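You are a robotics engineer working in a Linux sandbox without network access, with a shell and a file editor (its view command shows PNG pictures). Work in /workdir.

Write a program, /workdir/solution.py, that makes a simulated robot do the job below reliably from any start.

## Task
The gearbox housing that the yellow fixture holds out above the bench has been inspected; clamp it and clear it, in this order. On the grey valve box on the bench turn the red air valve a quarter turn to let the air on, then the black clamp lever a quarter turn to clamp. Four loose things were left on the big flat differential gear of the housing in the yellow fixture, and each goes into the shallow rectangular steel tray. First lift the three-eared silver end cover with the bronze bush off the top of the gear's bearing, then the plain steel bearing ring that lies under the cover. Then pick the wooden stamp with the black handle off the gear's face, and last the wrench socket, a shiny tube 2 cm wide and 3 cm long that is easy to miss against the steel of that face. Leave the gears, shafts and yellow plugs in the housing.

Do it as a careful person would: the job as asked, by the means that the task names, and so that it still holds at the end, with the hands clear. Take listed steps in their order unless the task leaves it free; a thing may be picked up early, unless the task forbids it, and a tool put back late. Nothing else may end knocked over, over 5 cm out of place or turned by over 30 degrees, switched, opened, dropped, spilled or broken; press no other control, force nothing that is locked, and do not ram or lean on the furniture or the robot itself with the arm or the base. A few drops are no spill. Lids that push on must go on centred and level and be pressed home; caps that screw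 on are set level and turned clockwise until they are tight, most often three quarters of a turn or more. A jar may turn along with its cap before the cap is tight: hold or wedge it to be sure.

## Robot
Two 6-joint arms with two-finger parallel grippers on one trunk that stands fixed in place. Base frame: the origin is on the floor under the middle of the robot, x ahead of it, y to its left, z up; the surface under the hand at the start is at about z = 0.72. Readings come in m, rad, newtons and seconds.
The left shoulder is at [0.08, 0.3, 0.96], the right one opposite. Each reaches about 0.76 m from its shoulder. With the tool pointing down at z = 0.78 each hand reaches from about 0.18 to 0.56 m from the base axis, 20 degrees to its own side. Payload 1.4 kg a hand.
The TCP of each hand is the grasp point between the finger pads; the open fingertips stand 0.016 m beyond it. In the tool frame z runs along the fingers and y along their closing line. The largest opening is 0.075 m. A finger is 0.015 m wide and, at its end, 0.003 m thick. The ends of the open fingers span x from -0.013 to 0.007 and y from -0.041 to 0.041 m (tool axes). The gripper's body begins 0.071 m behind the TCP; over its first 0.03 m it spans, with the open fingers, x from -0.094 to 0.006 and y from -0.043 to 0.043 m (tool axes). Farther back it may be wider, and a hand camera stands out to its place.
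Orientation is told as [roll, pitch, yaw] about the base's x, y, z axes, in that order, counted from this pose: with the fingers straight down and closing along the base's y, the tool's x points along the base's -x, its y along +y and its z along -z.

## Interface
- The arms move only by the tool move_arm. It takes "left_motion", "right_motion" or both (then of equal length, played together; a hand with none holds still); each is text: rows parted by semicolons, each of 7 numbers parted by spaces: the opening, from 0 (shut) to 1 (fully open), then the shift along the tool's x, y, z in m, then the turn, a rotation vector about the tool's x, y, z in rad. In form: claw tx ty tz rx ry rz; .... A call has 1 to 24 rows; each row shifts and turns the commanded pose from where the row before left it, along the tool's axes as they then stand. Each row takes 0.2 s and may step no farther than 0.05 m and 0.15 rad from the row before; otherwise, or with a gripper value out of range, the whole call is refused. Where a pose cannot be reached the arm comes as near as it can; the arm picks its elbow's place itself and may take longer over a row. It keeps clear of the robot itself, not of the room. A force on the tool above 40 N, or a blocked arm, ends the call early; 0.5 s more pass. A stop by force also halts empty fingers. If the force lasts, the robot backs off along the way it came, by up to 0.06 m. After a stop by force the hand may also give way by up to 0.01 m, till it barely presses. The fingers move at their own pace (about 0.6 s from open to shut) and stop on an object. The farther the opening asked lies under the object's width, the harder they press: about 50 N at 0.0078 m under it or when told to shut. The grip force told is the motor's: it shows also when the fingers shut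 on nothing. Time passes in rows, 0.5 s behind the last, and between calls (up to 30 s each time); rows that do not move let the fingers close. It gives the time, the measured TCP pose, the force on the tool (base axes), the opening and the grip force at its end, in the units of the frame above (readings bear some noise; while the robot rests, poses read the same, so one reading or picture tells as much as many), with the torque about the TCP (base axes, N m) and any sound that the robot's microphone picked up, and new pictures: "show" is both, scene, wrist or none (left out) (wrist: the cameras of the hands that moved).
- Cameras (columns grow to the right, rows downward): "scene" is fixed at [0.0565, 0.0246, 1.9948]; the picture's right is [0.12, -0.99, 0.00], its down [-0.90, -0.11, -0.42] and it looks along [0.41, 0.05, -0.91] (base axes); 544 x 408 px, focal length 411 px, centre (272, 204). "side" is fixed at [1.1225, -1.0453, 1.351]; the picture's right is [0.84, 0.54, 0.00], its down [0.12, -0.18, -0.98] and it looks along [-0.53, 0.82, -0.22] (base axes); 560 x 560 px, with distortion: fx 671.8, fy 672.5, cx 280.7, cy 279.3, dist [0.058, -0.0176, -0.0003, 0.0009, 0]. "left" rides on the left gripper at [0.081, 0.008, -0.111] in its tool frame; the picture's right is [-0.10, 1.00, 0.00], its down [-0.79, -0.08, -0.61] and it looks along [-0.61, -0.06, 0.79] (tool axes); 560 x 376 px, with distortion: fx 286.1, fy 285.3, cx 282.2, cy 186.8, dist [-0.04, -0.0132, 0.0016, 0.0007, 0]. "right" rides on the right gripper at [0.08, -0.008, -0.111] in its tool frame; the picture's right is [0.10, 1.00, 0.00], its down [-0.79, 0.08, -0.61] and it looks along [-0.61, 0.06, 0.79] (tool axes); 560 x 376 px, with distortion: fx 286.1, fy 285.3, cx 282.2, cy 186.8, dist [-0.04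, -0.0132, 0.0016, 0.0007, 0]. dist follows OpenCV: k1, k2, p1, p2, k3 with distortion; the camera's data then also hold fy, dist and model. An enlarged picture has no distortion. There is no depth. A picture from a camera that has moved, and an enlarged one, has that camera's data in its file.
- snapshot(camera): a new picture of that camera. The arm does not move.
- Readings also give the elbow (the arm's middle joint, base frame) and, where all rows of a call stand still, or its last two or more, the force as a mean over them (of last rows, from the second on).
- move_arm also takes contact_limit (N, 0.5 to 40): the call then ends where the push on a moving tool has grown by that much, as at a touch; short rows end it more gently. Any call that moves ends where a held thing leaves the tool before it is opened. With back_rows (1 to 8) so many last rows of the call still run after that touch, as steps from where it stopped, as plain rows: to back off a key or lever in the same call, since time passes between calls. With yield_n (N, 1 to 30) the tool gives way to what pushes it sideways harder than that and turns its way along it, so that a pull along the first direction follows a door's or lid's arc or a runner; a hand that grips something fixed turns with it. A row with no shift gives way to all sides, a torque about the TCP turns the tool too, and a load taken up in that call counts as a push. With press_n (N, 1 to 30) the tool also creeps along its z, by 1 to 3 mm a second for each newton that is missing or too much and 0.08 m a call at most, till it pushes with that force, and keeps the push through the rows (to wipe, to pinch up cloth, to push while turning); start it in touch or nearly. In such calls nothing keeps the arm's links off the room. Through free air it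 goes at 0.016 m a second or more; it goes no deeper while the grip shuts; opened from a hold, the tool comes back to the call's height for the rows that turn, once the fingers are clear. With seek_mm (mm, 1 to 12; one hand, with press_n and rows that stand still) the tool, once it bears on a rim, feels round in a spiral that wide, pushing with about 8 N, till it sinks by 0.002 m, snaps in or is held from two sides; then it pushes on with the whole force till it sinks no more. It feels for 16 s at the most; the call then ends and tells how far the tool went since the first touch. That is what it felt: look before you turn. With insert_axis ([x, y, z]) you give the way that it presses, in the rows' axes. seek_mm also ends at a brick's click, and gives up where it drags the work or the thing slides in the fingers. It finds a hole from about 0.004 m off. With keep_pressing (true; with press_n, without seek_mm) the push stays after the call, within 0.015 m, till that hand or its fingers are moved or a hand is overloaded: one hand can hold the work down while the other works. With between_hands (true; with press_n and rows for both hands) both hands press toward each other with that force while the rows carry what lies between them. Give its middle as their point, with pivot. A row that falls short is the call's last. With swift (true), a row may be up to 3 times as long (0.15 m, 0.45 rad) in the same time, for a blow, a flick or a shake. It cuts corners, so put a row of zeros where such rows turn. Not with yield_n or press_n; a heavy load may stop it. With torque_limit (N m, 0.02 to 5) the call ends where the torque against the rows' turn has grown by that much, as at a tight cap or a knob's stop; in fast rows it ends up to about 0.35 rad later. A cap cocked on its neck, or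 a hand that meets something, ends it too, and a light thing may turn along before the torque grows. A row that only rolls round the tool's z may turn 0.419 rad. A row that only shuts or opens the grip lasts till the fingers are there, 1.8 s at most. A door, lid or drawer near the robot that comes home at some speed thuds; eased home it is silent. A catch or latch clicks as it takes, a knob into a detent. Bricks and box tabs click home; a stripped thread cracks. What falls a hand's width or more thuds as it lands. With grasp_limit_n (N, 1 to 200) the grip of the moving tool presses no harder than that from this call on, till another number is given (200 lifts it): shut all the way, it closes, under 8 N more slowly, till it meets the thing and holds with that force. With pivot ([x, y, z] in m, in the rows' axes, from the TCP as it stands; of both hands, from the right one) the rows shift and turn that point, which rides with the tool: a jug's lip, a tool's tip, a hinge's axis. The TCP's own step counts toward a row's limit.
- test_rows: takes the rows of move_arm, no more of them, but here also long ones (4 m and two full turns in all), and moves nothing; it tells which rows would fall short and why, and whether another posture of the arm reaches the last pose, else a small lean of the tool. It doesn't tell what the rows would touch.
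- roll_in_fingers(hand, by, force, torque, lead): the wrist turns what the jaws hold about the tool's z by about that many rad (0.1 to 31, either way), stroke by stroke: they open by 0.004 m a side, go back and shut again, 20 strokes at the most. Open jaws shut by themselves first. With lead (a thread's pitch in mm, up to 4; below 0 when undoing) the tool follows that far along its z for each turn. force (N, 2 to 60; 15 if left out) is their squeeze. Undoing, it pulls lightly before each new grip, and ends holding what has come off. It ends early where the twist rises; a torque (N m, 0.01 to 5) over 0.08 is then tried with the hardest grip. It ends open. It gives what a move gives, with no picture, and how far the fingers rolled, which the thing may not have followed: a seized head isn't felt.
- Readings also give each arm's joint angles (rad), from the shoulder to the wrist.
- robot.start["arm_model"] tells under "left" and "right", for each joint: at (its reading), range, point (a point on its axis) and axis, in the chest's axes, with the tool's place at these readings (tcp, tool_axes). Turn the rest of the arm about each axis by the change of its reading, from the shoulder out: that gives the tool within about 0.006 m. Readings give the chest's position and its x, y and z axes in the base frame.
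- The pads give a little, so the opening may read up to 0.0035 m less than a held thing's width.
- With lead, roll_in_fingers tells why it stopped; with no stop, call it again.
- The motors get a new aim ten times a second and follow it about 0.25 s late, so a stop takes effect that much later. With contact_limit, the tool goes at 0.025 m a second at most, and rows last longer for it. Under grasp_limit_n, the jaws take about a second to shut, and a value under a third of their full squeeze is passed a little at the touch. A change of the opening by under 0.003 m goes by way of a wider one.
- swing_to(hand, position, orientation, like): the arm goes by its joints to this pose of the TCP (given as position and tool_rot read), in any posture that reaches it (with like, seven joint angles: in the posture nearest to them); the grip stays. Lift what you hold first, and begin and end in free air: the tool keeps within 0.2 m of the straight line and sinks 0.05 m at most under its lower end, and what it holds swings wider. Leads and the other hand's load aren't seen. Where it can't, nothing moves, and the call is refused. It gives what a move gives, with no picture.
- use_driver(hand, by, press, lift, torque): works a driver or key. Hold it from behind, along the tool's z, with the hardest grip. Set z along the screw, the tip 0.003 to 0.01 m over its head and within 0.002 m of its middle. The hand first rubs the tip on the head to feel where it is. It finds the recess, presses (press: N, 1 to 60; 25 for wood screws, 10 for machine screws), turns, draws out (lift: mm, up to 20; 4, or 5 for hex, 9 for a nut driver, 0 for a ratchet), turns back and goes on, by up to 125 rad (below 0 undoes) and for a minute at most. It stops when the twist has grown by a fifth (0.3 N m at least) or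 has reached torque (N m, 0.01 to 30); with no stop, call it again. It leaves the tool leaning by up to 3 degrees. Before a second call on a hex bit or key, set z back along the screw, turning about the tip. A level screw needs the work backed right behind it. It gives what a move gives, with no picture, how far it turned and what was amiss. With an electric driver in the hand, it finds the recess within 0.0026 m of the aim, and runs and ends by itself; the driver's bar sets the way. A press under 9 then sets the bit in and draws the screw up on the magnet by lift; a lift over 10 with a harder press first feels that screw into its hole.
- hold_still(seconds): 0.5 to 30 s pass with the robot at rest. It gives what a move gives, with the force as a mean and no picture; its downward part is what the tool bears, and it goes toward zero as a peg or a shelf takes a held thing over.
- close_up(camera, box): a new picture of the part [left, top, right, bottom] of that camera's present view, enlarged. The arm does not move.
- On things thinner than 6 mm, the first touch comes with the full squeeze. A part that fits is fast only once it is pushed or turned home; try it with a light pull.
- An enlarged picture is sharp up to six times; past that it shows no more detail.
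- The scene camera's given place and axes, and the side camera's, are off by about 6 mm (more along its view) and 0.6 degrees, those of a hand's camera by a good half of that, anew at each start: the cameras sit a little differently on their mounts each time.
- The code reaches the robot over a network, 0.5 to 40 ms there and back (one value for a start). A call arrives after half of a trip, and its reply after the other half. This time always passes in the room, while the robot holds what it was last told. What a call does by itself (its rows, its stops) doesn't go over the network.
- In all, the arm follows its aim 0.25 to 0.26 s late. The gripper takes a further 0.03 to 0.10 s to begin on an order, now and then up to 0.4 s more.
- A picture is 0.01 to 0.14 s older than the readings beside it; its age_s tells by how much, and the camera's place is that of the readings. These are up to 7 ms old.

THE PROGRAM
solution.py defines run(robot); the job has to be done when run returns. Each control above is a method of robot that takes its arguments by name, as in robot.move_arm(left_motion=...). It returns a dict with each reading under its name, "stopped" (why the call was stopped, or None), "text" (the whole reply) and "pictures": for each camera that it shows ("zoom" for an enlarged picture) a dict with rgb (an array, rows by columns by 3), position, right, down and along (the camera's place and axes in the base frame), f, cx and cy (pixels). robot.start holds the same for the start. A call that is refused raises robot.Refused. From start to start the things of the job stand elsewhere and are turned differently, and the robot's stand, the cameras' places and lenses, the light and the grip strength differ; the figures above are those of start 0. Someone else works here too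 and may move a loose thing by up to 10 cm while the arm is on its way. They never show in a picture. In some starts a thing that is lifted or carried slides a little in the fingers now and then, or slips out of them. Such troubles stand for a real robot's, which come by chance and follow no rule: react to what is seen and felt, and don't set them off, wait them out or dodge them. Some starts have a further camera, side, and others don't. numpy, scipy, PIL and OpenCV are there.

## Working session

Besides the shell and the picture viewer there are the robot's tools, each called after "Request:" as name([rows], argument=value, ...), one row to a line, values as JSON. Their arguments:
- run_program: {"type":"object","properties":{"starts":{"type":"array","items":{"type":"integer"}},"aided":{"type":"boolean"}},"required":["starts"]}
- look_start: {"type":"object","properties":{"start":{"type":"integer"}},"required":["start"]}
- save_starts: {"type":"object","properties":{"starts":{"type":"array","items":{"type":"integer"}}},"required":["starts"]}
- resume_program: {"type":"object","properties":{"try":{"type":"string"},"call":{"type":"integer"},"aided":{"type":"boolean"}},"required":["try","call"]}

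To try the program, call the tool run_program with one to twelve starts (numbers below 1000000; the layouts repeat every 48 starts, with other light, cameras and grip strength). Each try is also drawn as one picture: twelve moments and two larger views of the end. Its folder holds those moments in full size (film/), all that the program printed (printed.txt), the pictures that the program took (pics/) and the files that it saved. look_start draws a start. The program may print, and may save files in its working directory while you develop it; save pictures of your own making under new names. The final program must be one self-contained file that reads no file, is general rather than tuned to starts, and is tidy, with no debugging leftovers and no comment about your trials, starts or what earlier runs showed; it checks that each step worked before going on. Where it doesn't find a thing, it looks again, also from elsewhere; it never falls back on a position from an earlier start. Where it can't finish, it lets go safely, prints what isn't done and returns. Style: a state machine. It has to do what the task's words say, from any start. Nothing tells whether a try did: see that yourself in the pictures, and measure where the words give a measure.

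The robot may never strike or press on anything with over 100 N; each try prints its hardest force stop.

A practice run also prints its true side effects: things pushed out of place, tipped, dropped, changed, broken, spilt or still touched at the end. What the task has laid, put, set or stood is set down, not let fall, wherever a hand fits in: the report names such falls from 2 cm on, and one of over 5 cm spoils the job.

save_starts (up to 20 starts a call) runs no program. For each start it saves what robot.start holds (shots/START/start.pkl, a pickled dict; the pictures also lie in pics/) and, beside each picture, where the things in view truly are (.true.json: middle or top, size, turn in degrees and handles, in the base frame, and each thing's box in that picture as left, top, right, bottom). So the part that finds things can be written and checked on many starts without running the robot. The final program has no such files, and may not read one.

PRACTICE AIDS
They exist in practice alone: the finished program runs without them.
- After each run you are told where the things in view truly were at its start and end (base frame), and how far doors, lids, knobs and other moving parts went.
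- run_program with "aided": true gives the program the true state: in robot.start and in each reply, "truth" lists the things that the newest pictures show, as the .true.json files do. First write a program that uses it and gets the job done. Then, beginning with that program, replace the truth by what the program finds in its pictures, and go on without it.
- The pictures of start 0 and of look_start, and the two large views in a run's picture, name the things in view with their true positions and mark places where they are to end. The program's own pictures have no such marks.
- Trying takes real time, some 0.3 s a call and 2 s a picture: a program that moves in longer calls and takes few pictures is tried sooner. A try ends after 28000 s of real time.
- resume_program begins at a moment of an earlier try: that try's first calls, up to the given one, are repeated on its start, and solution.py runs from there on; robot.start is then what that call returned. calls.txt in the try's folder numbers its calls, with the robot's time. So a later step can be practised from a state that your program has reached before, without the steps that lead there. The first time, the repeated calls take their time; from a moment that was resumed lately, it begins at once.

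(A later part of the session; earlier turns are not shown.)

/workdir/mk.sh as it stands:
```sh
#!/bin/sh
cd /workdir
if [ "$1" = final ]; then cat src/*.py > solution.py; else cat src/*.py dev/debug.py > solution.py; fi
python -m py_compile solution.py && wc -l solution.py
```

```bash
cd /workdir; cat src/60_ways.py
```

```text
# ---------------------------------------------------------------- ways for the hand that clears the gear

SLOPE = 0.4  # of the way down to a part on the gear
COLUMN = (0.95, 1.1, 1.27)  # heights of the stops in the free column of air between the robot and the housing


class Grip(NamedTuple):
    part: Part
    pose: Pose
    opening: float
    widths: tuple
    merit: float
    slide: float = 0  # degrees round the gear's axis, for a part that is to be slid and not lifted


def best(grips):
    return max(grips, key=lambda grip: grip.merit, default=None)


def tips_at(point, heading, dip, beyond):
    """The pose with the fingertips at the height of a point, and so far beyond it."""
    axes = attitude(heading, dip)
    return Pose(point + level(heading) * beyond - axes @ FINGERTIP, axes)


def way_to(pose):
    """Places of the TCP as it comes down to a grip on the gear."""
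    return np.array([pose.moved(back, back * SLOPE).at for back in (0, 0.012, 0.024, 0.04, 0.06)])


def way_from(pose):
    """Poses that draw the open fingers off a part that they have set down."""
    return pose.backed(0.02).moved(up=0.022), pose.moved(0.02, 0.08)


def hovering(pose, back):
    """Drawn back from a grip, at a height where the fingers pass over everything on the gear."""
    return pose.moved(back, FACE_Z + 0.1 - pose.point(FINGERTIP)[2])


def entry(pose):
    """Where the way to a pinch begins."""
    return pose.backed(0.08).moved(up=0.05)


def shunned(part, heading):
    return sum(0.005 * math.exp(-((heading - missed) / 12) ** 2) for missed in part.missed)


class Ways:
    """Chooses poses that the arm reaches and that keep the hand clear of things."""

    def __init__(self, cell, hand):
        self.cell, self.hand = cell, hand
        self.corners = np.sign(level(hand.heading_to(cell.tray.at)) @ cell.tray.axes)[:2]

    def before_gear(self, z):
        heading = self.hand.heading_to(self.cell.gear.at)
        at = self.cell.gear.at - level(heading) * np.interp(z, [1.15, 1.27], [0.26, 0.23])
        dip = np.interp(z, [0.93, 1.27], [60, 30])
        return self.hand.steepest(np.r_[at[:2], z], heading, dip + np.array([0, -4, 6, -8, 12, -12, -16]))

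    def upward(self):
        return [self.before_gear(z) for z in COLUMN if z > min(self.hand.pose().at[2] - 0.03, COLUMN[1])]

    def downward(self):
        return [self.before_gear(z) for z in COLUMN[::-1] if z < max(self.hand.pose().at[2] + 0.08, COLUMN[1])]

    def lookouts(self):
        """Raised poses in which the arm hides different parts of the bench."""
        top, hand = self.before_gear(COLUMN[-1]), self.hand
        poses = [top.swung(hand.chain.shoulder, -hand.outward * swing) for swing in (30, 55)]
        return [top] + [pose for pose in poses if abs(angles_of(pose.axes)[0]) < 80 and hand.reaches(pose)]

    def over_gear(self, part):
        hand, at = self.hand, part.thing.at
        poses = [hovering(tips_at(at, hand.heading_to(at), dip, 0.0), 0.09) for dip in (20, 16, 12, 8, 4)]
        return next((pose for pose in poses if hand.reaches(pose.moved(back=-0.02))), poses[-1])

    def over_bench(self, thing):
        """A pose from which the hand's camera takes in as much as it can of a thing on the bench."""
        hand, foot, hull, poses = self.hand, thing.footprint()[0], thing.hull(), []
        for back, swing, dip in product((0.1, 0.06, 0.02, -0.04, -0.08), range(-60, 61, 20), range(46, 89, 6)):
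            heading = hand.heading_to(foot) + swing
            pose = Pose(foot - level(heading) * back + UP * 0.16, attitude(heading, dip))
            poses.append((hand.share_in_view(pose, hull) - 0.003 * abs(swing) - 0.004 * abs(dip - 70), pose))
        for _, pose in sorted(poses, key=lambda pair: -pair[0]):
            if hand.clearance(*pose, FULL_OPENING, [TRUNK, self.cell.fixed(BULGES)]) > 0.025 and hand.reaches(pose):
                return pose
        raise Trouble('the %s hand cannot get over that part of the bench' % hand.side)

    def grips(self, part, headings=None, slide=0, ignored=None):
        """Ways to hold a part that stands on the gear, and to slide it some degrees round the gear's axis.

        Their merit is in the room round the fingers and the camera, a deep hold, and a bent elbow."""
        hand, cell, point = self.hand, self.cell, part.thing.at + UP * part.tips
        straight = hand.heading_to(point)
        loose, housing = [cell.fixed(GEAR), *cell.things_on('gear', part, ignored)], [cell.fixed(BULGES)]
        for heading, beyond in product(headings or straight + np.arange(-54, 55, 3), (0.005, 0.008, 0.011)):
            for dip in range(0, 31, 2):
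                pose = tips_at(point, heading, dip, beyond)
                ends = [pose.swung(cell.gear.at, angle) for angle in {0, slide}]
                solved = [hand.solve(end) for end in ends]
                if not all(reached for _, reached in solved):
                    break
                room, gap = (min(hand.clearance(way_to(end), end.axes, part.opening, things).min() for end in ends)
                             for things in (loose, housing))
                if room > 0.0 and gap > -0.008:
                    stretch = max(0.7 - min(angles[2] for angles, _ in solved), 0)
                    merit = (min(room, 0.006) + min(2.5 * gap, gap, 0.006) + beyond + 2e-4 * min(dip, 20)
                             - 0.17 * stretch ** 2 - 5e-5 * abs(heading - straight) - shunned(part, heading))
                    yield Grip(part, pose, part.opening, part.widths, merit, slide)

    def plan_slide(self, part, least):
        """A grip that slides the stamp to where it leaves a part a grip of more than some merit, or None."""
        hand, stamp, centre = self.hand, self.cell.stamp, self.cell.gear.at
        free, merits = sorted(self.grips(part, ignored=stamp), key=lambda grip: -grip.merit)[:250], {}
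        obstacles = [self.cell.fixed(HOUSING), *self.cell.things_on('gear', stamp, part)]
        for sense in (1, -1):
            for angle in sense * np.arange(8, 81, 8):
                slid = stamp.thing.swung(centre, angle)
                if min(thing.distance(slid.hull() + UP * 0.01).min() for thing in obstacles) < 0.006:
                    break
                rooms = [hand.clearance(way_to(grip.pose), grip.pose.axes, grip.opening, [slid]).min() for grip in free]
                merits[angle] = max([-1.0] + [grip.merit + min(room - 0.012, 0) for grip, room in zip(free, rooms)])
        for angle in sorted(merits, key=lambda angle: 1e-4 * abs(angle) - merits[angle]):
            grip = merits[angle] > least and best(self.grips(stamp, slide=angle))
            if grip and grip.merit > 0.018:
                return grip
        return None

    def plan_grip(self, part):
        """The best grip for a part on the gear; or one that slides the stamp aside, if that makes much more room."""
        grip, stamp = best(self.grips(part)), self.cell.stamp
        if part is self.cell.ring and stamp.thing and not (grip and grip.merit > 0.016):
            grip = self.plan_slide(part, grip.merit + 0.002 if grip else 0.0) or grip
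        if not grip:
            raise Trouble('there is no room to take the %s' % part.name)
        return grip

    def pinch_poses(self, thing, pinch, dips):
        """Poses with the pads at a pinch and the fingers clear of what the thing lies on, and what each costs."""
        hand, ground = self.hand, thing.footprint()[0][2]
        straight, (centres, radii) = hand.heading_to(thing.at), hand.outline(pinch.width / 1000 + 0.024)
        for twist, dip in product(range(0, 360, 15), dips):
            point = thing.world((level(twist) * pinch.radius + UP * pinch.z) / 1000)
            across = thing.axes @ (UP if pinch.axial else level(twist))
            across *= math.copysign(1, across @ level(straight + 90))
            heading, roll = bearing(across) - 90, math.degrees(math.atan2(across[2], np.linalg.norm(across[:2])))
            axes = attitude(heading, dip, roll)
            lift = max(ground + 0.002 - (point[2] + (centres - PAD) @ axes[2] - radii).min(), 0)
            if abs(roll) < 50 and lift < 0.008:
                cost = 0.3 * lift + 1e-4 * abs(roll) + 4e-5 * (abs(wrap(heading - straight)) + pinch.radius)
                yield Pose(point - axes @ PAD + UP * lift, axes), cost + 3e-5 * abs(dip - np.mean(dips))

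    def plan_pinch(self, part):
        """The way to take up a fallen part, as it lies, that leaves the most room round the hand."""
        hand, cell, grips = self.hand, self.cell, []
        if part.thing.at[2] > HIGH_UP:
            dips, margin, near = range(0, 41, 5), -0.006, [cell.fixed(GEAR), *cell.things_on('gear')]
        else:
            dips, margin = range(48, 91, 6), 0.01
            near = [cell.fixed(BLUE_TRAY), Thing(TRAY_WALLS, cell.tray.at, cell.tray.yaw), cell.box, *cell.levers]
        for pinch in part.pinches:
            width = pinch.width / 1000
            opening = min(width + 0.024, FULL_OPENING)
            for pose, cost in self.pinch_poses(part.thing, pinch, dips):
                if hand.clearance(*pose, width + 0.003, [part.thing]) > 0 and hand.reaches(pose, entry(pose)):
                    way = np.array([pose.backed(back).at for back in (0, 0.015, 0.04, 0.08)] + [entry(pose).at])
                    room = min(hand.clearance(way, pose.axes, opening, [part.thing, *near]).min(),
                               hand.clearance(way, pose.axes, opening, [TRUNK, cell.fixed(BULGES)]).min() - margin)
                    if room > 0.001:
                        merit = min(room, 0.008) - cost - shunned(part, angles_of(pose.axes)[0])
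                        grips.append(Grip(part, pose, opening, (max(width - 0.008, EMPTY), width + 0.008), merit))
        if not grips:
            raise Trouble('there is no room to take up the %s' % part.name)
        return best(grips)

    def spots_for(self, part, tray, bounds):
        """The best spots for a part in a tray, and their merits: towards its corner, with room left for the rest."""
        spots = np.array([(x, y, 4) for x in range(-60, 61, 6) for y in range(-80, 81, 8)]) / 1000
        bias, spots = 0.06 * spots[:, :2] @ (self.corners * part.corner), tray.world(spots)
        room = np.min([thing.distance(spots + UP * 0.005) for thing in bounds], axis=0)
        room[TRUNK.distance(spots + UP * 0.12) < 0.065] = -1
        apart, size = np.linalg.norm(spots[:, None] - spots, axis=2), part.thing.footprint()[1]
        free, least = np.minimum(room, apart - size), np.minimum(room - size, 0.008)
        for other in (thing.footprint()[1] for thing in self.cell.things_on('gear')):
            then = np.argmax(np.minimum(free - other, 0.008) + 0.06 * apart, axis=1)
            least = np.minimum(least, free[np.arange(len(spots)), then] - other)
            free = np.minimum(free, apart[then] - other)
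        merits = np.minimum(room - size, 0.01) + 2 * least + bias
        top = np.argsort(-merits)[:40]
        return spots[top], merits[top]

    def plan_place(self, grip, tray):
        """A pose that sets a held part down in a tray, and the part as it will then lie."""
        hand, cell, part = self.hand, self.cell, grip.part
        foot, (held, steep, roll) = part.thing.footprint()[0], angles_of(grip.pose.axes)
        tips = grip.pose.point(FINGERTIP) - foot
        tips[2] = max(tips[2] - 0.001, 0.002)
        laid = cell.things_on('tray')
        bounds = [Thing(TRAY_WALLS, tray.at, tray.yaw)]
        bounds += [Thing([Solid((0, 12), 1000 * size)], at) for at, size in map(Thing.footprint, laid)]
        (spots, merits), plans = self.spots_for(part, tray, bounds), []
        for swing, dip in product(range(-90, 91, 15), range(28, 89, 4)):
            heading = hand.heading_to(tray.at) + swing
            axes = attitude(heading, dip, roll)
            places = spots + spin(heading - held) @ tips - axes @ FINGERTIP
            gaps = np.minimum(hand.clearance(places, axes, grip.opening, [*bounds, *laid, cell.box, *cell.levers]),
                              hand.clearance(places, axes, grip.opening, [TRUNK]) - 0.008)
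            most = min(places[0, 2] + (axes @ hand.mount.at)[2] - 0.018 - BENCH_Z, 0.008)
            tilt = abs(dip - steep)
            scores = merits + np.minimum(gaps, most) - max(2e-4 * tilt, 2e-3 * (tilt - 36)) - 5e-5 * abs(swing)
            plans += [(score, Pose(at, axes), heading, spot) for score, at, spot in zip(scores, places, spots)]
        for _, pose, heading, spot in sorted(plans, key=lambda plan: -plan[0])[:2000]:
            if hand.reaches(*way_from(pose), pose.moved(up=0.08), pose):
                return pose, part.thing.swung(foot, heading - held).shifted(spot - foot)
        raise Trouble('the tray is out of reach')
```

```bash
cd /workdir; cat src/70_job.py
```

```text
# ---------------------------------------------------------------- the job

class Lever(NamedTuple):
    name: str
    sense: int   # 1 if it is turned anticlockwise, -1 if clockwise
    stop: float  # where it points when turned, in degrees from the valve box's x axis


LEVERS = [Lever('red air valve', 1, 0), Lever('black clamp lever', -1, -90)]
MOST_TRIES = 8


class Job:
    """A state machine: each state does one step, checks it, and returns the next state."""

    def __init__(self, robot):
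        self.robot = robot
        self.hands = [Hand(robot, 'left'), Hand(robot, 'right')]
        self.cell = Cell(robot, self.hands)
        self.hand = self.ways = self.grip = None
        self.turned = 0
        self.tries = 0  # of the present state, for the present lever or part

    def run(self):
        state, visits = self.survey, collections.Counter()
        while state:
            step = state.__name__, self.turned, self.cell.next_part()
            visits[step] = self.tries = visits[step] + 1
            try:
                state = state() if self.tries <= MOST_TRIES else self.give_up()
            except (Trouble, self.robot.Refused) as trouble:
                print('Setback: %s.' % trouble)
                state = self.recover
        left = [*LEVERS[self.turned:], *(part for part in self.cell.parts if part.place != 'tray')]
        print('Not done: the %s.' % ', the '.join(step.name for step in left) if left else 'All done.')

    # ---- states: finding the work

    def survey(self):
        cell = self.cell
        cell.keep_backdrop()
        for name, find in (('valve box', cell.find_box), ('gear', cell.find_gear), ('tray', cell.find_tray)):
            if not any(map(find, cell.views())):
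                raise Trouble('the %s is not in sight' % name)
        self.hand, picker = (min(self.hands, key=lambda hand: np.linalg.norm(hand.chain.shoulder - at))
                             for at in (cell.box.world(BLACK_PIVOT / 2), cell.gear.at))
        self.ways = Ways(cell, picker)
        return self.view_levers

    def look_again(self):
        """Swing the hands aside, outward and inward by turns, for new views."""
        for hand in self.hands:
            heading = hand.outward * (35 if self.tries % 2 else -25)
            hand.travel(Pose(hand.chain.shoulder + level(heading) * 0.23 - UP * 0.05, attitude(heading, 85)))
        self.cell.overview()
        return self.survey

    def resume(self):
        """Go on with what is left."""
        part = self.cell.next_part()
        if self.turned < len(LEVERS):
            return self.view_levers
        if part is None:
            return self.withdraw
        if self.hand.laden:
            return self.carry
        return self.view_gear if part.place == 'gear' else self.search

    # ---- states: the levers

    def view_levers(self):
        """See how far the lever that is next has been turned."""
        hand, cell, (name, _, stop) = self.hand, self.cell, LEVERS[self.turned]
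        hand.site, hand.claw = 'levers', 0.0
        middle = cell.box.world(BLACK_PIVOT / 2)
        heading = hand.heading_to(middle) + 8 * (self.tries // 3) * (-1) ** self.tries
        hand.travel(hand.steepest(middle - level(heading) * 0.08 + UP * 0.115, heading, range(62, 41, -4)), lead=0.0)
        view = hand.register([cell.box])
        home = Thing(cell.levers[self.turned].shape, cell.levers[self.turned].at, cell.box.yaw + stop)
        (handle,), fit = seek(view, [home], 0.0, 95)
        if fit.tint < 0.3:
            raise Trouble('the %s is not in sight' % name)
        cell.levers[self.turned] = handle
        if abs(wrap(handle.yaw - home.yaw)) < 1 + self.tries:
            self.turned += 1
        return self.turn_lever if self.turned < len(LEVERS) else self.leave_levers

    def turn_lever(self):
        """Push the next lever round to its stop with the shut fingers."""
        hand, handle, (_, sense, stop) = self.hand, self.cell.levers[self.turned], LEVERS[self.turned]
        home = Thing(handle.shape, handle.at, self.cell.box.yaw + stop)
        heading = hand.heading_to(handle.at)
        axes = hand.steepest(handle.at + level(heading) * 0.05 + UP * 0.05, heading, range(66, 45, -4)).axes
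        angles = handle.yaw + sense * np.arange(-60, sense * wrap(home.yaw - handle.yaw) + 10, 2)
        arc = np.array([handle.at + level(angle) * 0.046 + UP * 0.009 - axes[:, 2] * 0.013 for angle in angles])
        first = max(np.argmax(hand.clearance(arc, axes, 0.0, [handle]) < 0.010) - 1, 0)
        last = first + np.argmax(hand.clearance(arc[first:], axes, 0.0, [home]) < 0.0) + 3
        hand.stroke([Pose(at, axes) for at in arc[first:last + 1]])
        return self.view_levers

    def leave_levers(self):
        """Hand over to the arm that is nearer to the gear."""
        hand, self.hand = self.hand, self.ways.hand
        hand.site, hand.claw = None, 1.0
        if hand is not self.hand:
            heading = hand.outward * 50
            hand.travel(Pose(hand.chain.shoulder + level(heading) * 0.3 + UP * 0.02, attitude(heading, 80)))
        return self.view_gear

    # ---- states: taking a part off the gear

    def view_gear(self):
        """Rise before the housing and find the parts that are still on the gear."""
        hand, cell, part = self.hand, self.cell, self.cell.next_part()
        hand.site, hand.claw = 'gear', part.opening / FULL_OPENING
        hand.travel(*self.ways.upward())
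        cell.overview()
        above = cell.close_up(cell.gear.at, 0.13)
        bare = (cell.cover, cell.stamp) if part is cell.cover else cell.parts
        seen = [other for other in bare if other.place == 'gear' and cell.find_on_gear(other, above)]
        view = self.register_gear()
        if part in seen:
            cell.keep_backdrop()
        elif not cell.find_on_gear(part, view):
            return self.search
        hand.travel(self.ways.over_gear(part))
        self.register_gear()
        return self.choose_grip

    def choose_grip(self):
        self.grip = self.ways.plan_grip(self.cell.next_part())
        return self.approach

    def approach(self):
        """Come near in stages, with the camera above the housing's rim, and look at each."""
        hand, cell, part = self.hand, self.cell, self.grip.part
        hand.claw = self.grip.opening / FULL_OPENING
        hand.travel(hovering(self.grip.pose, 0.08))
        for back in (0.055, 0.034):
            pose = self.grip.pose.moved(back, back * SLOPE)
            hand.follow([pose.moved(up=max(FACE_Z + 0.004 - pose.point(hand.mount.at)[2], 0))], back / 4)
            _, fit = seek(self.register_gear(), [part.thing], 0.002, 0, [cell.gear, *cell.things_on('gear', part)], 500)
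            if part is not cell.socket and fit.edges < 0.17:
                raise Trouble('the %s is not where it was' % part.name)
            headings = [angles_of(pose.axes)[0] + swing for swing in (-2, 0, 2)]
            self.grip = best(self.ways.grips(part, headings, self.grip.slide)) or self.grip
        return self.close_in

    def close_in(self):
        """Slide the open fingers round the part, a little high, lower them, and shut them."""
        hand, part, goal = self.hand, self.grip.part, self.grip.pose
        ahead, high = level(angles_of(goal.axes)[0]), goal.tipped(1.3)
        hand.creep(high.moved(0.018, 0.005))
        hand.aim(high.moved(0.018, 0.005).at)
        for _ in range(3):
            if (high.at - hand.pose().at) @ ahead > 0.003:
                hand.creep(high)
        hand.aim(goal.at)
        miss, beyond = hand.pose().at - goal.at, (goal.point(FINGERTIP) - part.thing.at) @ ahead
        self.shut(beyond + miss @ ahead > 0.0015 and np.linalg.norm(np.cross(miss, ahead)) < 0.007)
        return self.slide_aside if self.grip.slide else self.lift

    def slide_aside(self):
        """Take the stamp round the gear's face in short steps, for as long as the hand keeps to its way."""
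        hand, stamp, centre, start = self.hand, self.cell.stamp, self.cell.gear.at, self.hand.pose()
        for angle in np.linspace(0, self.grip.slide, abs(self.grip.slide) // 8 + 1)[1:]:
            goal = start.swung(centre, angle)
            hand.creep(goal)
            if np.linalg.norm(hand.pose().at - goal.at) > 0.008:
                break
        hand.aim(goal.at)
        hand.open_to(self.grip.opening)
        hand.creep(hand.pose().moved(0.05, 0.03))
        stamp.thing = stamp.thing.swung(centre, angle)
        return self.view_gear

    def lift(self):
        """The joints give way under the load, so it takes some goes until the part is free."""
        hand, start = self.hand, self.hand.pose()
        hand.laden, self.grip.part.place = True, 'astray'
        for _ in range(3):
            if hand.pose().at[2] < start.at[2] + 0.012:
                hand.creep(start.moved(0.007, 0.022), lead=0.045)
        if hand.site == 'gear':
            hand.travel(start.moved(0.06, 0.05), start.moved(0.11, 0.07), self.ways.before_gear(COLUMN[-1]))
        else:
            hand.travel(entry(start))
        self.check_hold()
        return self.carry if hand.site == 'gear' else self.lay_down

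    # ---- states: into the tray

    def carry(self):
        """Find the tray anew."""
        if not any(map(self.cell.find_tray, self.overviews())):
            raise Trouble('the tray is not in sight')
        return self.lay_down

    def lay_down(self):
        hand, tray = self.hand, self.cell.tray
        self.view_tray(*self.ways.downward())
        self.check_hold()
        place, laid = self.ways.plan_place(self.grip, tray)
        hand.travel(place.moved(up=0.08))
        if hand.share_in_view(hand.pose(), tray.hull()) > 0.2:
            self.register_tray()
        self.set_down(place)
        self.grip.part.thing = laid
        return self.check_laid

    def check_laid(self):
        cell, part = self.cell, self.grip.part
        (part.thing,), fit = seek(self.view_tray(), [part.thing], 0.03, 30, cell.things_on('tray'), 6000)
        if fit.edges > 0.2 and cell.in_tray(part.thing):
            part.place = 'tray'
        return self.resume

    def withdraw(self):
        self.hand.site, self.hand.claw = None, 1.0
        self.hand.travel(*self.ways.downward())

    # ---- states: after a setback

    def recover(self):
        if self.hand is None:
            return self.look_again
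        self.back_out()
        return self.resume

    def search(self):
        """Look for a part that is not where it was; failing that, have another look at the gear."""
        cell, part = self.cell, self.cell.next_part()
        found = len(part.searches) < 4 and (any(cell.find_on_bench(part) for _ in self.overviews())
                                            or cell.find_toppled(part))
        part.searches.append(found)
        if not found:
            part.place = 'lost' if part.searches.count(False) > 1 else 'gear'
        return self.view_astray if part.place == 'astray' else self.resume

    def view_astray(self):
        """Look at a fallen part from near, and decide how to pinch it."""
        hand, part = self.hand, self.cell.next_part()
        hand.claw = 1.0
        if part.thing.at[2] > HIGH_UP:
            hand.site = 'gear'
            for pose in (self.ways.before_gear(COLUMN[-1]), self.ways.over_gear(part)):
                hand.travel(pose)
                self.register_gear()
        else:
            self.view_tray(*self.ways.downward())
            hand.travel(self.ways.over_bench(part.thing))
        self.track(part, 0.025, 8, 0.03 if hand.site == 'gear' else 0.006)
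        self.grip = self.ways.plan_pinch(part)
        return self.pinch

    def pinch(self):
        """Come at a fallen part along the fingers, mending the aim from the hand's pictures, and shut them."""
        hand, part, goal = self.hand, self.grip.part, self.grip.pose
        hand.claw = self.grip.opening / FULL_OPENING
        hand.travel(entry(goal))
        for back in (0.07, 0.04):
            hand.follow([goal.backed(back)], back / 4)
            goal = Pose(goal.at + self.track(part, back / 6, 0, back / 15), goal.axes)
        self.grip = self.grip._replace(pose=goal)
        for pose in (goal.backed(0.025), goal.backed(0.008), goal):
            hand.creep(pose)
            hand.aim(pose.at)
        self.shut(np.linalg.norm(hand.pose().at - goal.at) < 0.009)
        return self.lift

    def give_up(self):
        """Back out, and set what the hand holds down on the bench before the housing."""
        with contextlib.suppress(Trouble, self.robot.Refused):
            if self.hand:
                self.back_out()
            if self.hand and self.hand.laden:
                way = self.ways.downward()
                self.hand.travel(*way)
                self.set_down(self.ways.plan_place(self.grip, Thing(TRAY, np.r_[way[-1].at[:2], BENCH_Z]))[0])

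    # ---- what the states share

    def overviews(self):
        """New overviews, with the raised arm swung farther out of the way for each."""
        for pose in self.ways.lookouts():
            way = [*self.ways.upward()[:-1], pose]
            if np.linalg.norm(pose.at - self.hand.pose().at) > 0.06:
                self.hand.travel(*way)
            yield self.cell.overview()

    def register_gear(self):
        cell = self.cell
        small = cell.things_on('gear', cell.cover, cell.ring, cell.stamp)
        return self.hand.register([cell.gear, *cell.things_on('gear', cell.socket)], small)

    def register_tray(self):
        return self.hand.register([self.cell.tray, self.cell.box, *self.cell.levers])

    def view_tray(self, *way):
        self.hand.site = 'tray'
        self.hand.travel(*way, self.ways.over_bench(self.cell.tray))
        return self.register_tray()

    def track(self, part, reach, swing, rise):
        """Find a fallen part again in the hand's picture. Gives how far it is from where it was thought to be."""
        before = part.thing.at
        (part.thing,), fit = seek(self.hand.look(), [part.thing], reach, swing, samples=20000, rise=rise)
        if fit.edges < 0.2:
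            raise Trouble('the %s is not where it was' % part.name)
        return part.thing.at - before

    def holding(self):
        """Whether the jaws are as wide as the grip should have them, or hold anything at all in the air."""
        width, (least, most) = self.hand.width(), self.grip.widths
        aloft = np.linalg.norm(self.hand.pose().at - self.grip.pose.at) > 0.02
        return least < width < most or aloft and width > EMPTY

    def check_hold(self):
        if not self.holding():
            raise Trouble('the %s has left the fingers' % self.grip.part.name)

    def shut(self, arrived):
        if arrived:
            self.hand.open_to(0.0)
        if not (arrived and self.holding()):
            self.grip.part.missed.append(angles_of(self.grip.pose.axes)[0])
            raise Trouble('the fingers did not get the %s' % self.grip.part.name)

    def set_down(self, place):
        """Lower the held part until its edge is down, let it swing flat in a light grip, and let go."""
        hand, grip = self.hand, self.grip
        tilt = angles_of(place.axes)[1] - angles_of(grip.pose.axes)[1]
        edge = grip.part.thing.footprint()[1] * abs(math.sin(math.radians(tilt)))
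        for height in (0.06, edge + 0.028, edge):
            hand.creep(place.moved(up=height))
        with contextlib.suppress(Trouble):
            hand.creep(place, lead=0.0, grasp_limit_n=6)
        hand.laden = False
        hand.open_to(grip.opening)
        off, clear = way_from(place)
        hand.creep(off, lead=0.0)
        hand.travel(clear)

    def back_out(self):
        """Let go of anything but a lifted part, and draw the hand into free air."""
        hand = self.hand
        if hand.laden:
            hand.open_to(0.0)
            hand.laden = self.holding()
        if not hand.laden and hand.claw == 0 and hand.width() > EMPTY:
            hand.open_to(hand.width() + 0.02)
        pose = hand.pose()
        if pose.at[2] > HIGH_UP and np.linalg.norm((pose.at - self.cell.gear.at)[:2]) < 0.15:
            hand.creep(pose.moved(0.02, 0.012), pose.moved(0.08, 0.045), lead=0.0)
        elif pose.at[2] < BENCH_Z + 0.13:
            hand.creep(pose.backed(0.03).moved(up=0.05), lead=0.0)


def run(robot):
    Job(robot).run()
```

```bash
cd /workdir; cat dev/debug.py dev/hook.py; ls dev; cat dev/ed.py dev/p1.py; ls runs | tail -30
```

```text
# ================================================================ development logging
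import time as _time, traceback as _tb
np.set_printoptions(suppress=True, linewidth=220, precision=1)
_S = {'n': 0, 'truth': {}, 't0': _time.time(), 'job': None, 'sim': 0}
_NAMES = {id(COVER): 'bearing end cover', id(RING): 'bearing outer ring', id(STAMP): 'inspection stamp', id(SOCKET): 'socket', id(TRAY): 'steel drip tray'}

def _log(*a):
    with open('log.txt', 'a') as f: print('[%5.1f]' % _S['sim'], *a, file=f)
    if a[0] in ('  SOUND',) or a[0].startswith('END'): print('[%5.1f]' % _S['sim'], *[str(x)[:150] for x in a])

def _save(view, things, tag, others=()):
    _S['n'] += 1
    s = 2 if view.size[0] == 560 else 1.5
    im = cv2.resize(view.rgb, None, fx=s, fy=s, interpolation=cv2.INTER_CUBIC)
    for u, v in np.rint((view.pixels(Sketch(view, things, others, 0, 3000).pairs[:, 0]) + .5) * s - .5).astype(int):
        im[v, max(u - 1, 0):u + 1] = (255, 0, 0)
    if view.size[0] == 560: im = im[::-1, ::-1].copy()
    cv2.putText(im, '%d %s' % (_S['n'], tag), (6, im.shape[0] - 8), 0, 0.7, (255, 255, 0), 2)
    cv2.imwrite('d%03d.jpg' % _S['n'], im[..., ::-1])
    return _S['n']

_fit = Fit.__init__
def _f(self, *a, **k):
    _fit(self, *a, **k); _S['fit'] = self
Fit.__init__ = _f

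def dip_of(a): return angles_of(a)[1]
def _tilt(t): return np.degrees(np.arccos(np.clip(t.axes[2, 2], -1, 1)))
_seek = seek
def seek(view, things, *a, **k):
    out, fit = _seek(view, things, *a, **k)
    if _S.get('quiet'): return out, fit
    name = _NAMES.get(id(things[0].shape), 'other%d' % len(things[0].shape))
    n = [_save(v, out, name) for v in [view] if v.size[0] == 560 or v.f > 600]
    _log('  seek', name, n, 'at', out[0].at * 1000, 'yaw %.0f' % out[0].yaw, 'moved', (out[0].at - things[0].at) * 1000, 'e %.2f t %.2f' % (fit.edges, fit.tint))
    return out, fit
_rec = recognise
def recognise(view, shape, rests, spot, reach):
    _S['quiet'] = 1; t, e = _rec(view, shape, rests, spot, reach); _S['quiet'] = 0
    _log('  recognise', _NAMES[id(shape)], _save(view, [t], 'recognise %.2f' % e), 'spot', spot * 1000, 'foot', t.footprint()[0] * 1000, 'tilt %.0f e %.2f' % (_tilt(t), e))
    return t, e
_chg = Cell.changes
def _c(self):
    out = list(_chg(self)); _S['n'] += 1; im = self.scene.rgb.copy(); im[self.behind_arms()] //= 2; im = cv2.resize(im, None, fx=1.5, fy=1.5)
    for k, p in enumerate(out): cv2.putText(im, str(k), tuple(int(x) for x in self.scene.pixels(p) * 1.5), 0, 0.5, (255, 0, 0), 1)
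    cv2.imwrite('d%03d.jpg' % _S['n'], im[..., ::-1]); _log('  changes', _S['n'], len(out)); return out
Cell.changes = _c

import pickle as _pk
_look = Hand.look
def _l(self):
    v = _look(self); _S['look'] = v; return v
Hand.look = _l
_odd = odd_spot
def odd_spot(*a):
    out = _odd(*a); _log('  odd_spot', out[0] * 1000, '%.2f' % out[1]); return out
_reg = Hand.register
def _err(h):
    p, r = h.pose(), h.reading()
    return (p.at - r.at) * 1000, np.degrees(rotvec(r.axes.T @ p.axes))
def _r(self, things, *a, **k):
    prior = copy.deepcopy(self.beliefs[self.site]); view = None
    try:
        view = _reg(self, things, *a, **k)
    finally:
        f = _S['fit']; v = f.sketch.view; v = v.placed(f.undone(Pose(v.eye, v.axes)))
        n = _save(v, things, 'reg %s %.2f' % (self.site, f.edges))
        now = _err(self); post = self.beliefs[self.site]; self.beliefs[self.site] = prior; old = _err(self); self.beliefs[self.site] = post
        _log('  register', self.site, n, 'e %.2f' % f.edges, 'off', now[0], now[1], 'change', now[0] - old[0], now[1] - old[1], 'q', np.degrees(post.error[:6]), post.error[6:] * 1000)
        names = {id(globals()[k]): k for k in ('COVER', 'RING', 'STAMP', 'SOCKET', 'TRAY', 'VALVE_BOX')}
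        _pk.dump(dict(n=n, site=self.site, side=self.side, jpg=cv2.imencode('.png', v.rgb)[1], f=v.f, centre=v.centre, eye=v.eye, axes=v.axes, mount=tuple(self.mount), laden=bool(self.laden),
                      reply={k: x for k, x in self.reply.items() if k.startswith(self.side)}, e=f.edges, truth=_S.get('raw'),
                      things=[(names.get(id(t.shape), 'gear' if len(t.shape) > 9 else t.shape[0].tint), t.at, t.yaw) for t in things]), open('look%03d.pkl' % n, 'wb'))
    return view
Hand.register = _r

_follow = Hand.follow
def _s(self, goals, pace, *a, **k):
    _follow(self, goals, pace, *a, **k)
    _log('  move', goals[-1].at * 1000, 'dip %.0f' % dip_of(goals[-1].axes), 'miss', (goals[-1].at - self.pose().at) * 1000, 'lag', (self.command.at - self.reading().at) * 1000, 'w %.1f' % (self.width() * 1000), 'elbow', self.reply[self.side + '_joint angles'][3])
Hand.follow = _s

_aim = Hand.aim
def _a(self, point):
    t, b = _S['sim'], point - self.pose().at; _aim(self, point)
    _log('  aim', point * 1000, 'from', b * 1000, 'to', (point - self.pose().at) * 1000, 'dip %.1f' % dip_of(self.pose().axes), 'F', self.force())
Hand.aim = _a
Hand.force = lambda self: np.array(self.reply[self.side + '_contact_force'])

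_send = Hand.send
def _se(self, rows, **k):
    try: return _send(self, rows, **k)
    finally:
        _S['sim'] = self.reply['time_s']; _S.setdefault('trace', []).append(0)
        if 'heard:' in self.reply['text']: _log('  heard', re.search('heard:.*', self.reply['text'])[0])
        if self.reply['stopped']: _log('  STOP', self.reply['stopped'])
        if 'out of reach' in self.reply['text']: _log('  STOP', re.search('out of reach.*', self.reply['text'])[0][40:])
        _r = self.reading()
        with open('moves.txt', 'a') as f: print('[%5.1f]' % _S['sim'], self.side, len(rows), 'cmd', self.command.at * 1000, 'read-cmd', (_r.at - self.command.at) * 1000, np.degrees(rotvec(_r.axes @ self.command.axes.T)), 'F', self.force(), 'w %.1f' % (self.width() * 1000), np.round(self.reply[self.side + '_joint angles'], 2).tolist(), repr([l for l in self.reply['text'].split('\n') if not l.startswith(('left_', 'right_', 'chest', 'time_s', 'left joints', 'right joints'))]), file=f)
        if not np.any(rows): _log('  jaws', self.claw, self.width(), 'F', self.force())
Hand.send = _se

class _Robot:
    def __init__(self, r): self._r = r
    def __getattr__(self, k):
        f = getattr(self._r, k)
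        if k not in ('snapshot', 'close_up'): return f
        def g(**kw):
            out = f(**kw)
            _S['raw'] = out.get('truth')
            for t in out.get('truth') or []:
                if t['name'] in list(_NAMES.values()) + ['red air valve', 'black clamp lever']:
                    c = np.array(t['centre']); old = _S['truth'].get(t['name'])
                    if old is None or np.linalg.norm(c - old) > 0.0015:
                        _log('    TRUTH', t['name'], c * 1000, t.get('yaw'), 'tilt', t.get('tilt'), t.get('foot_top_z')); _S['truth'][t['name']] = c
            return out
        return g

def _grip(self, out):
    p = out.pose; cl = lambda th: 1000 * self.hand.clearance(p.at, p.axes, out.opening, th)
    _log('  plan_grip', out.part.name, 'slide', out.slide, p.at * 1000, 'heading %.0f dip %.0f merit %.1f' % (bearing(p.axes[:, 2]), dip_of(p.axes), out.merit * 1000), 'room %.1f gap %.1f' % (cl([self.cell.fixed(GEAR)] + self.cell.things_on('gear', out.part)), cl([self.cell.fixed(BULGES)])), 'q', np.round(self.hand.solve(p)[0], 2).tolist())

def _wrap(cls, name):
    f = getattr(cls, name)
    def g(self, *a, **k):
        if name == 'close_in': _grip(self.ways, self.grip)
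        if cls is Job: _log('STATE', name, getattr(self.cell.next_part(), 'name', ''), 'real %.0f' % (_time.time() - _S['t0']))
        try: out = f(self, *a, **k)
        except Trouble as e:
            _log('TROUBLE', e); raise
        if name == 'plan_place':
            p = out[0]; obs = [Thing(TRAY_WALLS, a[1].at, a[1].yaw), self.cell.box, TRUNK] + self.cell.things_on('tray')
            _log('  ' + name, p.at * 1000, np.array(angles_of(p.axes)), 'gap %.1f' % (1000 * self.hand.clearance(p.at, p.axes, a[0].opening, obs)), 'local', a[1].local(out[1].footprint()[0]) * 1000)
        if name == 'plan_pinch':
            _log('  ' + name, out.pose.at * 1000, np.array(angles_of(out.pose.axes)), 'local', a[0].thing.local(out.pose.point(PAD)) * 1000, 'opening %.0f merit %.1f' % (out.opening * 1000, out.merit * 1000))
        if name == 'plan_grip': _grip(self, out)
        return out
    g.__name__ = name
    setattr(cls, name, g)
_STATES = 'survey look_again view_levers turn_lever leave_levers view_gear choose_grip approach close_in slide_aside lift carry lay_down check_laid withdraw recover search view_astray pinch give_up'.split()
for _n in _STATES: _wrap(Job, _n)
for _n in ('plan_grip', 'plan_pinch', 'plan_place'): _wrap(Ways, _n)

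_run = run
def run(robot):
    try: _run(_Robot(robot))
    except Trouble: pass
    except Exception: print(_tb.format_exc()[-500:]); _log(_tb.format_exc())
    _log('END real %.0f' % (_time.time() - _S['t0']))


# ================================================================ drop test
_rng = np.random.default_rng(int(_time.time() * 1000) % 100000)
_dropped = set()
_survey = Job.survey
def _sv(self):
    _survey(self); self.turned = 2
    return self.leave_levers
_sv.__name__ = 'survey'; Job.survey = _sv
_lift = Job.lift
def _lf(self):
    part = self.grip.part
    if self.hand.site != 'gear' or part.name in _dropped or _rng.random() < 0.25: return _lift(self)
    _dropped.add(part.name)
    hand, start = self.hand, self.hand.pose()
    hand.laden, part.place = True, 'astray'
    for _ in range(3):
        if hand.pose().at[2] < start.at[2] + 0.012:
            hand.creep(start.moved(0.007, 0.022), lead=0.045)
    way = [start.moved(0.06, 0.05), start.moved(0.11, 0.07), self.ways.before_gear(COLUMN[-1])] + self.ways.downward()[1:]
    poses = hand.steps(way, 0.02); k = int(_rng.uniform(0.0, 1.0) * len(poses))
    hand.travel(*poses[:k + 1])
    _log('DROP', part.name, hand.pose().at * 1000); print('DROP', part.name, np.round(hand.pose().at * 1000))
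    hand.open_to(part.opening); hand.claw = 0
    raise Trouble('dropped')
_lf.__name__ = 'lift'; Job.lift = _lf
base.py
debug.py
e1.py
e2.py
e3.py
e4.py
e5.py
e6.py
ed.py
f1.py
f2.py
f3.py
far.py
fk.py
g1.py
g2.py
hook.py
jl.py
jl2.py
jq.py
k2.py
kin.py
lib.py
p1.py
p2.py
p3.py
r1.py
rad.py
s1.py
s2.py
sh.py
sh2.py
t1.py
t10.py
t2.py
t3.py
t4.py
t5.py
t6.py
t7.py
t8.py
t9.py
util.py
def sub(f,a,b):
    f='/workdir/src/'+{'g':'10_geometry.py','s':'20_shapes.py','v':'30_vision.py','a':'40_arm.py','j':'70_job.py','c':'50_cell.py','w':'60_ways.py'}.get(f,f)
    s=open(f).read(); assert s.count(a)==1,(f,a,s.count(a)); open(f,'w').write(s.replace(a,b))
def between(f,a,z,b):
    f='/workdir/src/'+{'g':'10_geometry.py','s':'20_shapes.py','v':'30_vision.py','a':'40_arm.py','j':'70_job.py','c':'50_cell.py','w':'60_ways.py'}.get(f,f)
    s=open(f).read(); assert s.count(a)==1,(f,a,s.count(a)); i=s.index(a); k=s.index(z,i+1); open(f,'w').write(s[:i]+b+s[k:])
g,s,v,a,j,c,w='gsvajcw'
from lib import *
class R: pass
def setup(st):
    S,T=load(st); r=R(); r.start=S
    Hand.find_mount=lambda self,view: self.reading().inward(Pose(view.eye,view.axes))
    hands=[Hand(r,'left'),Hand(r,'right')]; cell=Cell(r,hands); th=truth_things(T)
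    cell.box=th['box']; cell.levers=[th['red'],th['black']]; cell.gear=th['gear']; cell.tray=th['tray']
    for n in ('cover','ring','stamp','socket'): getattr(cell,n).thing=th[n]
    hand=min(hands,key=lambda h:np.linalg.norm(h.chain.shoulder-cell.gear.at)); hand.site='gear'
    return cell,hand,Ways(cell,hand)
def desc(g,cell,hand):
    if g.pose is None: return 'none'
    h,d,_=angles_of(g.pose.axes); return 'h%+4.0f d%2.0f m%5.1f'%(h-hand.heading_to(g.part.thing.at),d,g.merit*1000)
if __name__=='__main__':
  import sys
  for st in range(int(sys.argv[1]),48,2):
    cell,hand,w=setup(st); t=time.time()
    out=[desc(w.plan_grip(cell.cover),cell,hand)]; cell.cover.place='tray'
    out+=[desc(w.plan_grip(cell.ring),cell,hand),desc(w.plan_grip(cell.ring,cell.stamp),cell,hand),desc(w.plan_grip(cell.stamp),cell,hand)]
    d=cell.gear.at-hand.chain.shoulder
    print('%2d'%st,hand.side[0],'dist %.0f'%(1000*np.hypot(*d[:2])),'stamp at %+4.0f'%wrap(bearing(cell.stamp.thing.at-cell.gear.at)-bearing(-d)),' | '.join(out),'%.0fs'%(time.time()-t),flush=True)
038_start55
038_start58
038_start61
038_start67
038_start84
039_start12
039_start18
039_start28
039_start30
039_start33
039_start5
039_start9
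040_start116
040_start131
040_start55
040_start61
040_start67
040_start8
041_start115
041_start131
041_start50
041_start67
041_start68
041_start93
042_start10
042_start11
042_start13
042_start14
042_start17
042_start36
```

```bash
cd /workdir; ./mk.sh
```

```text
1677 solution.py
```

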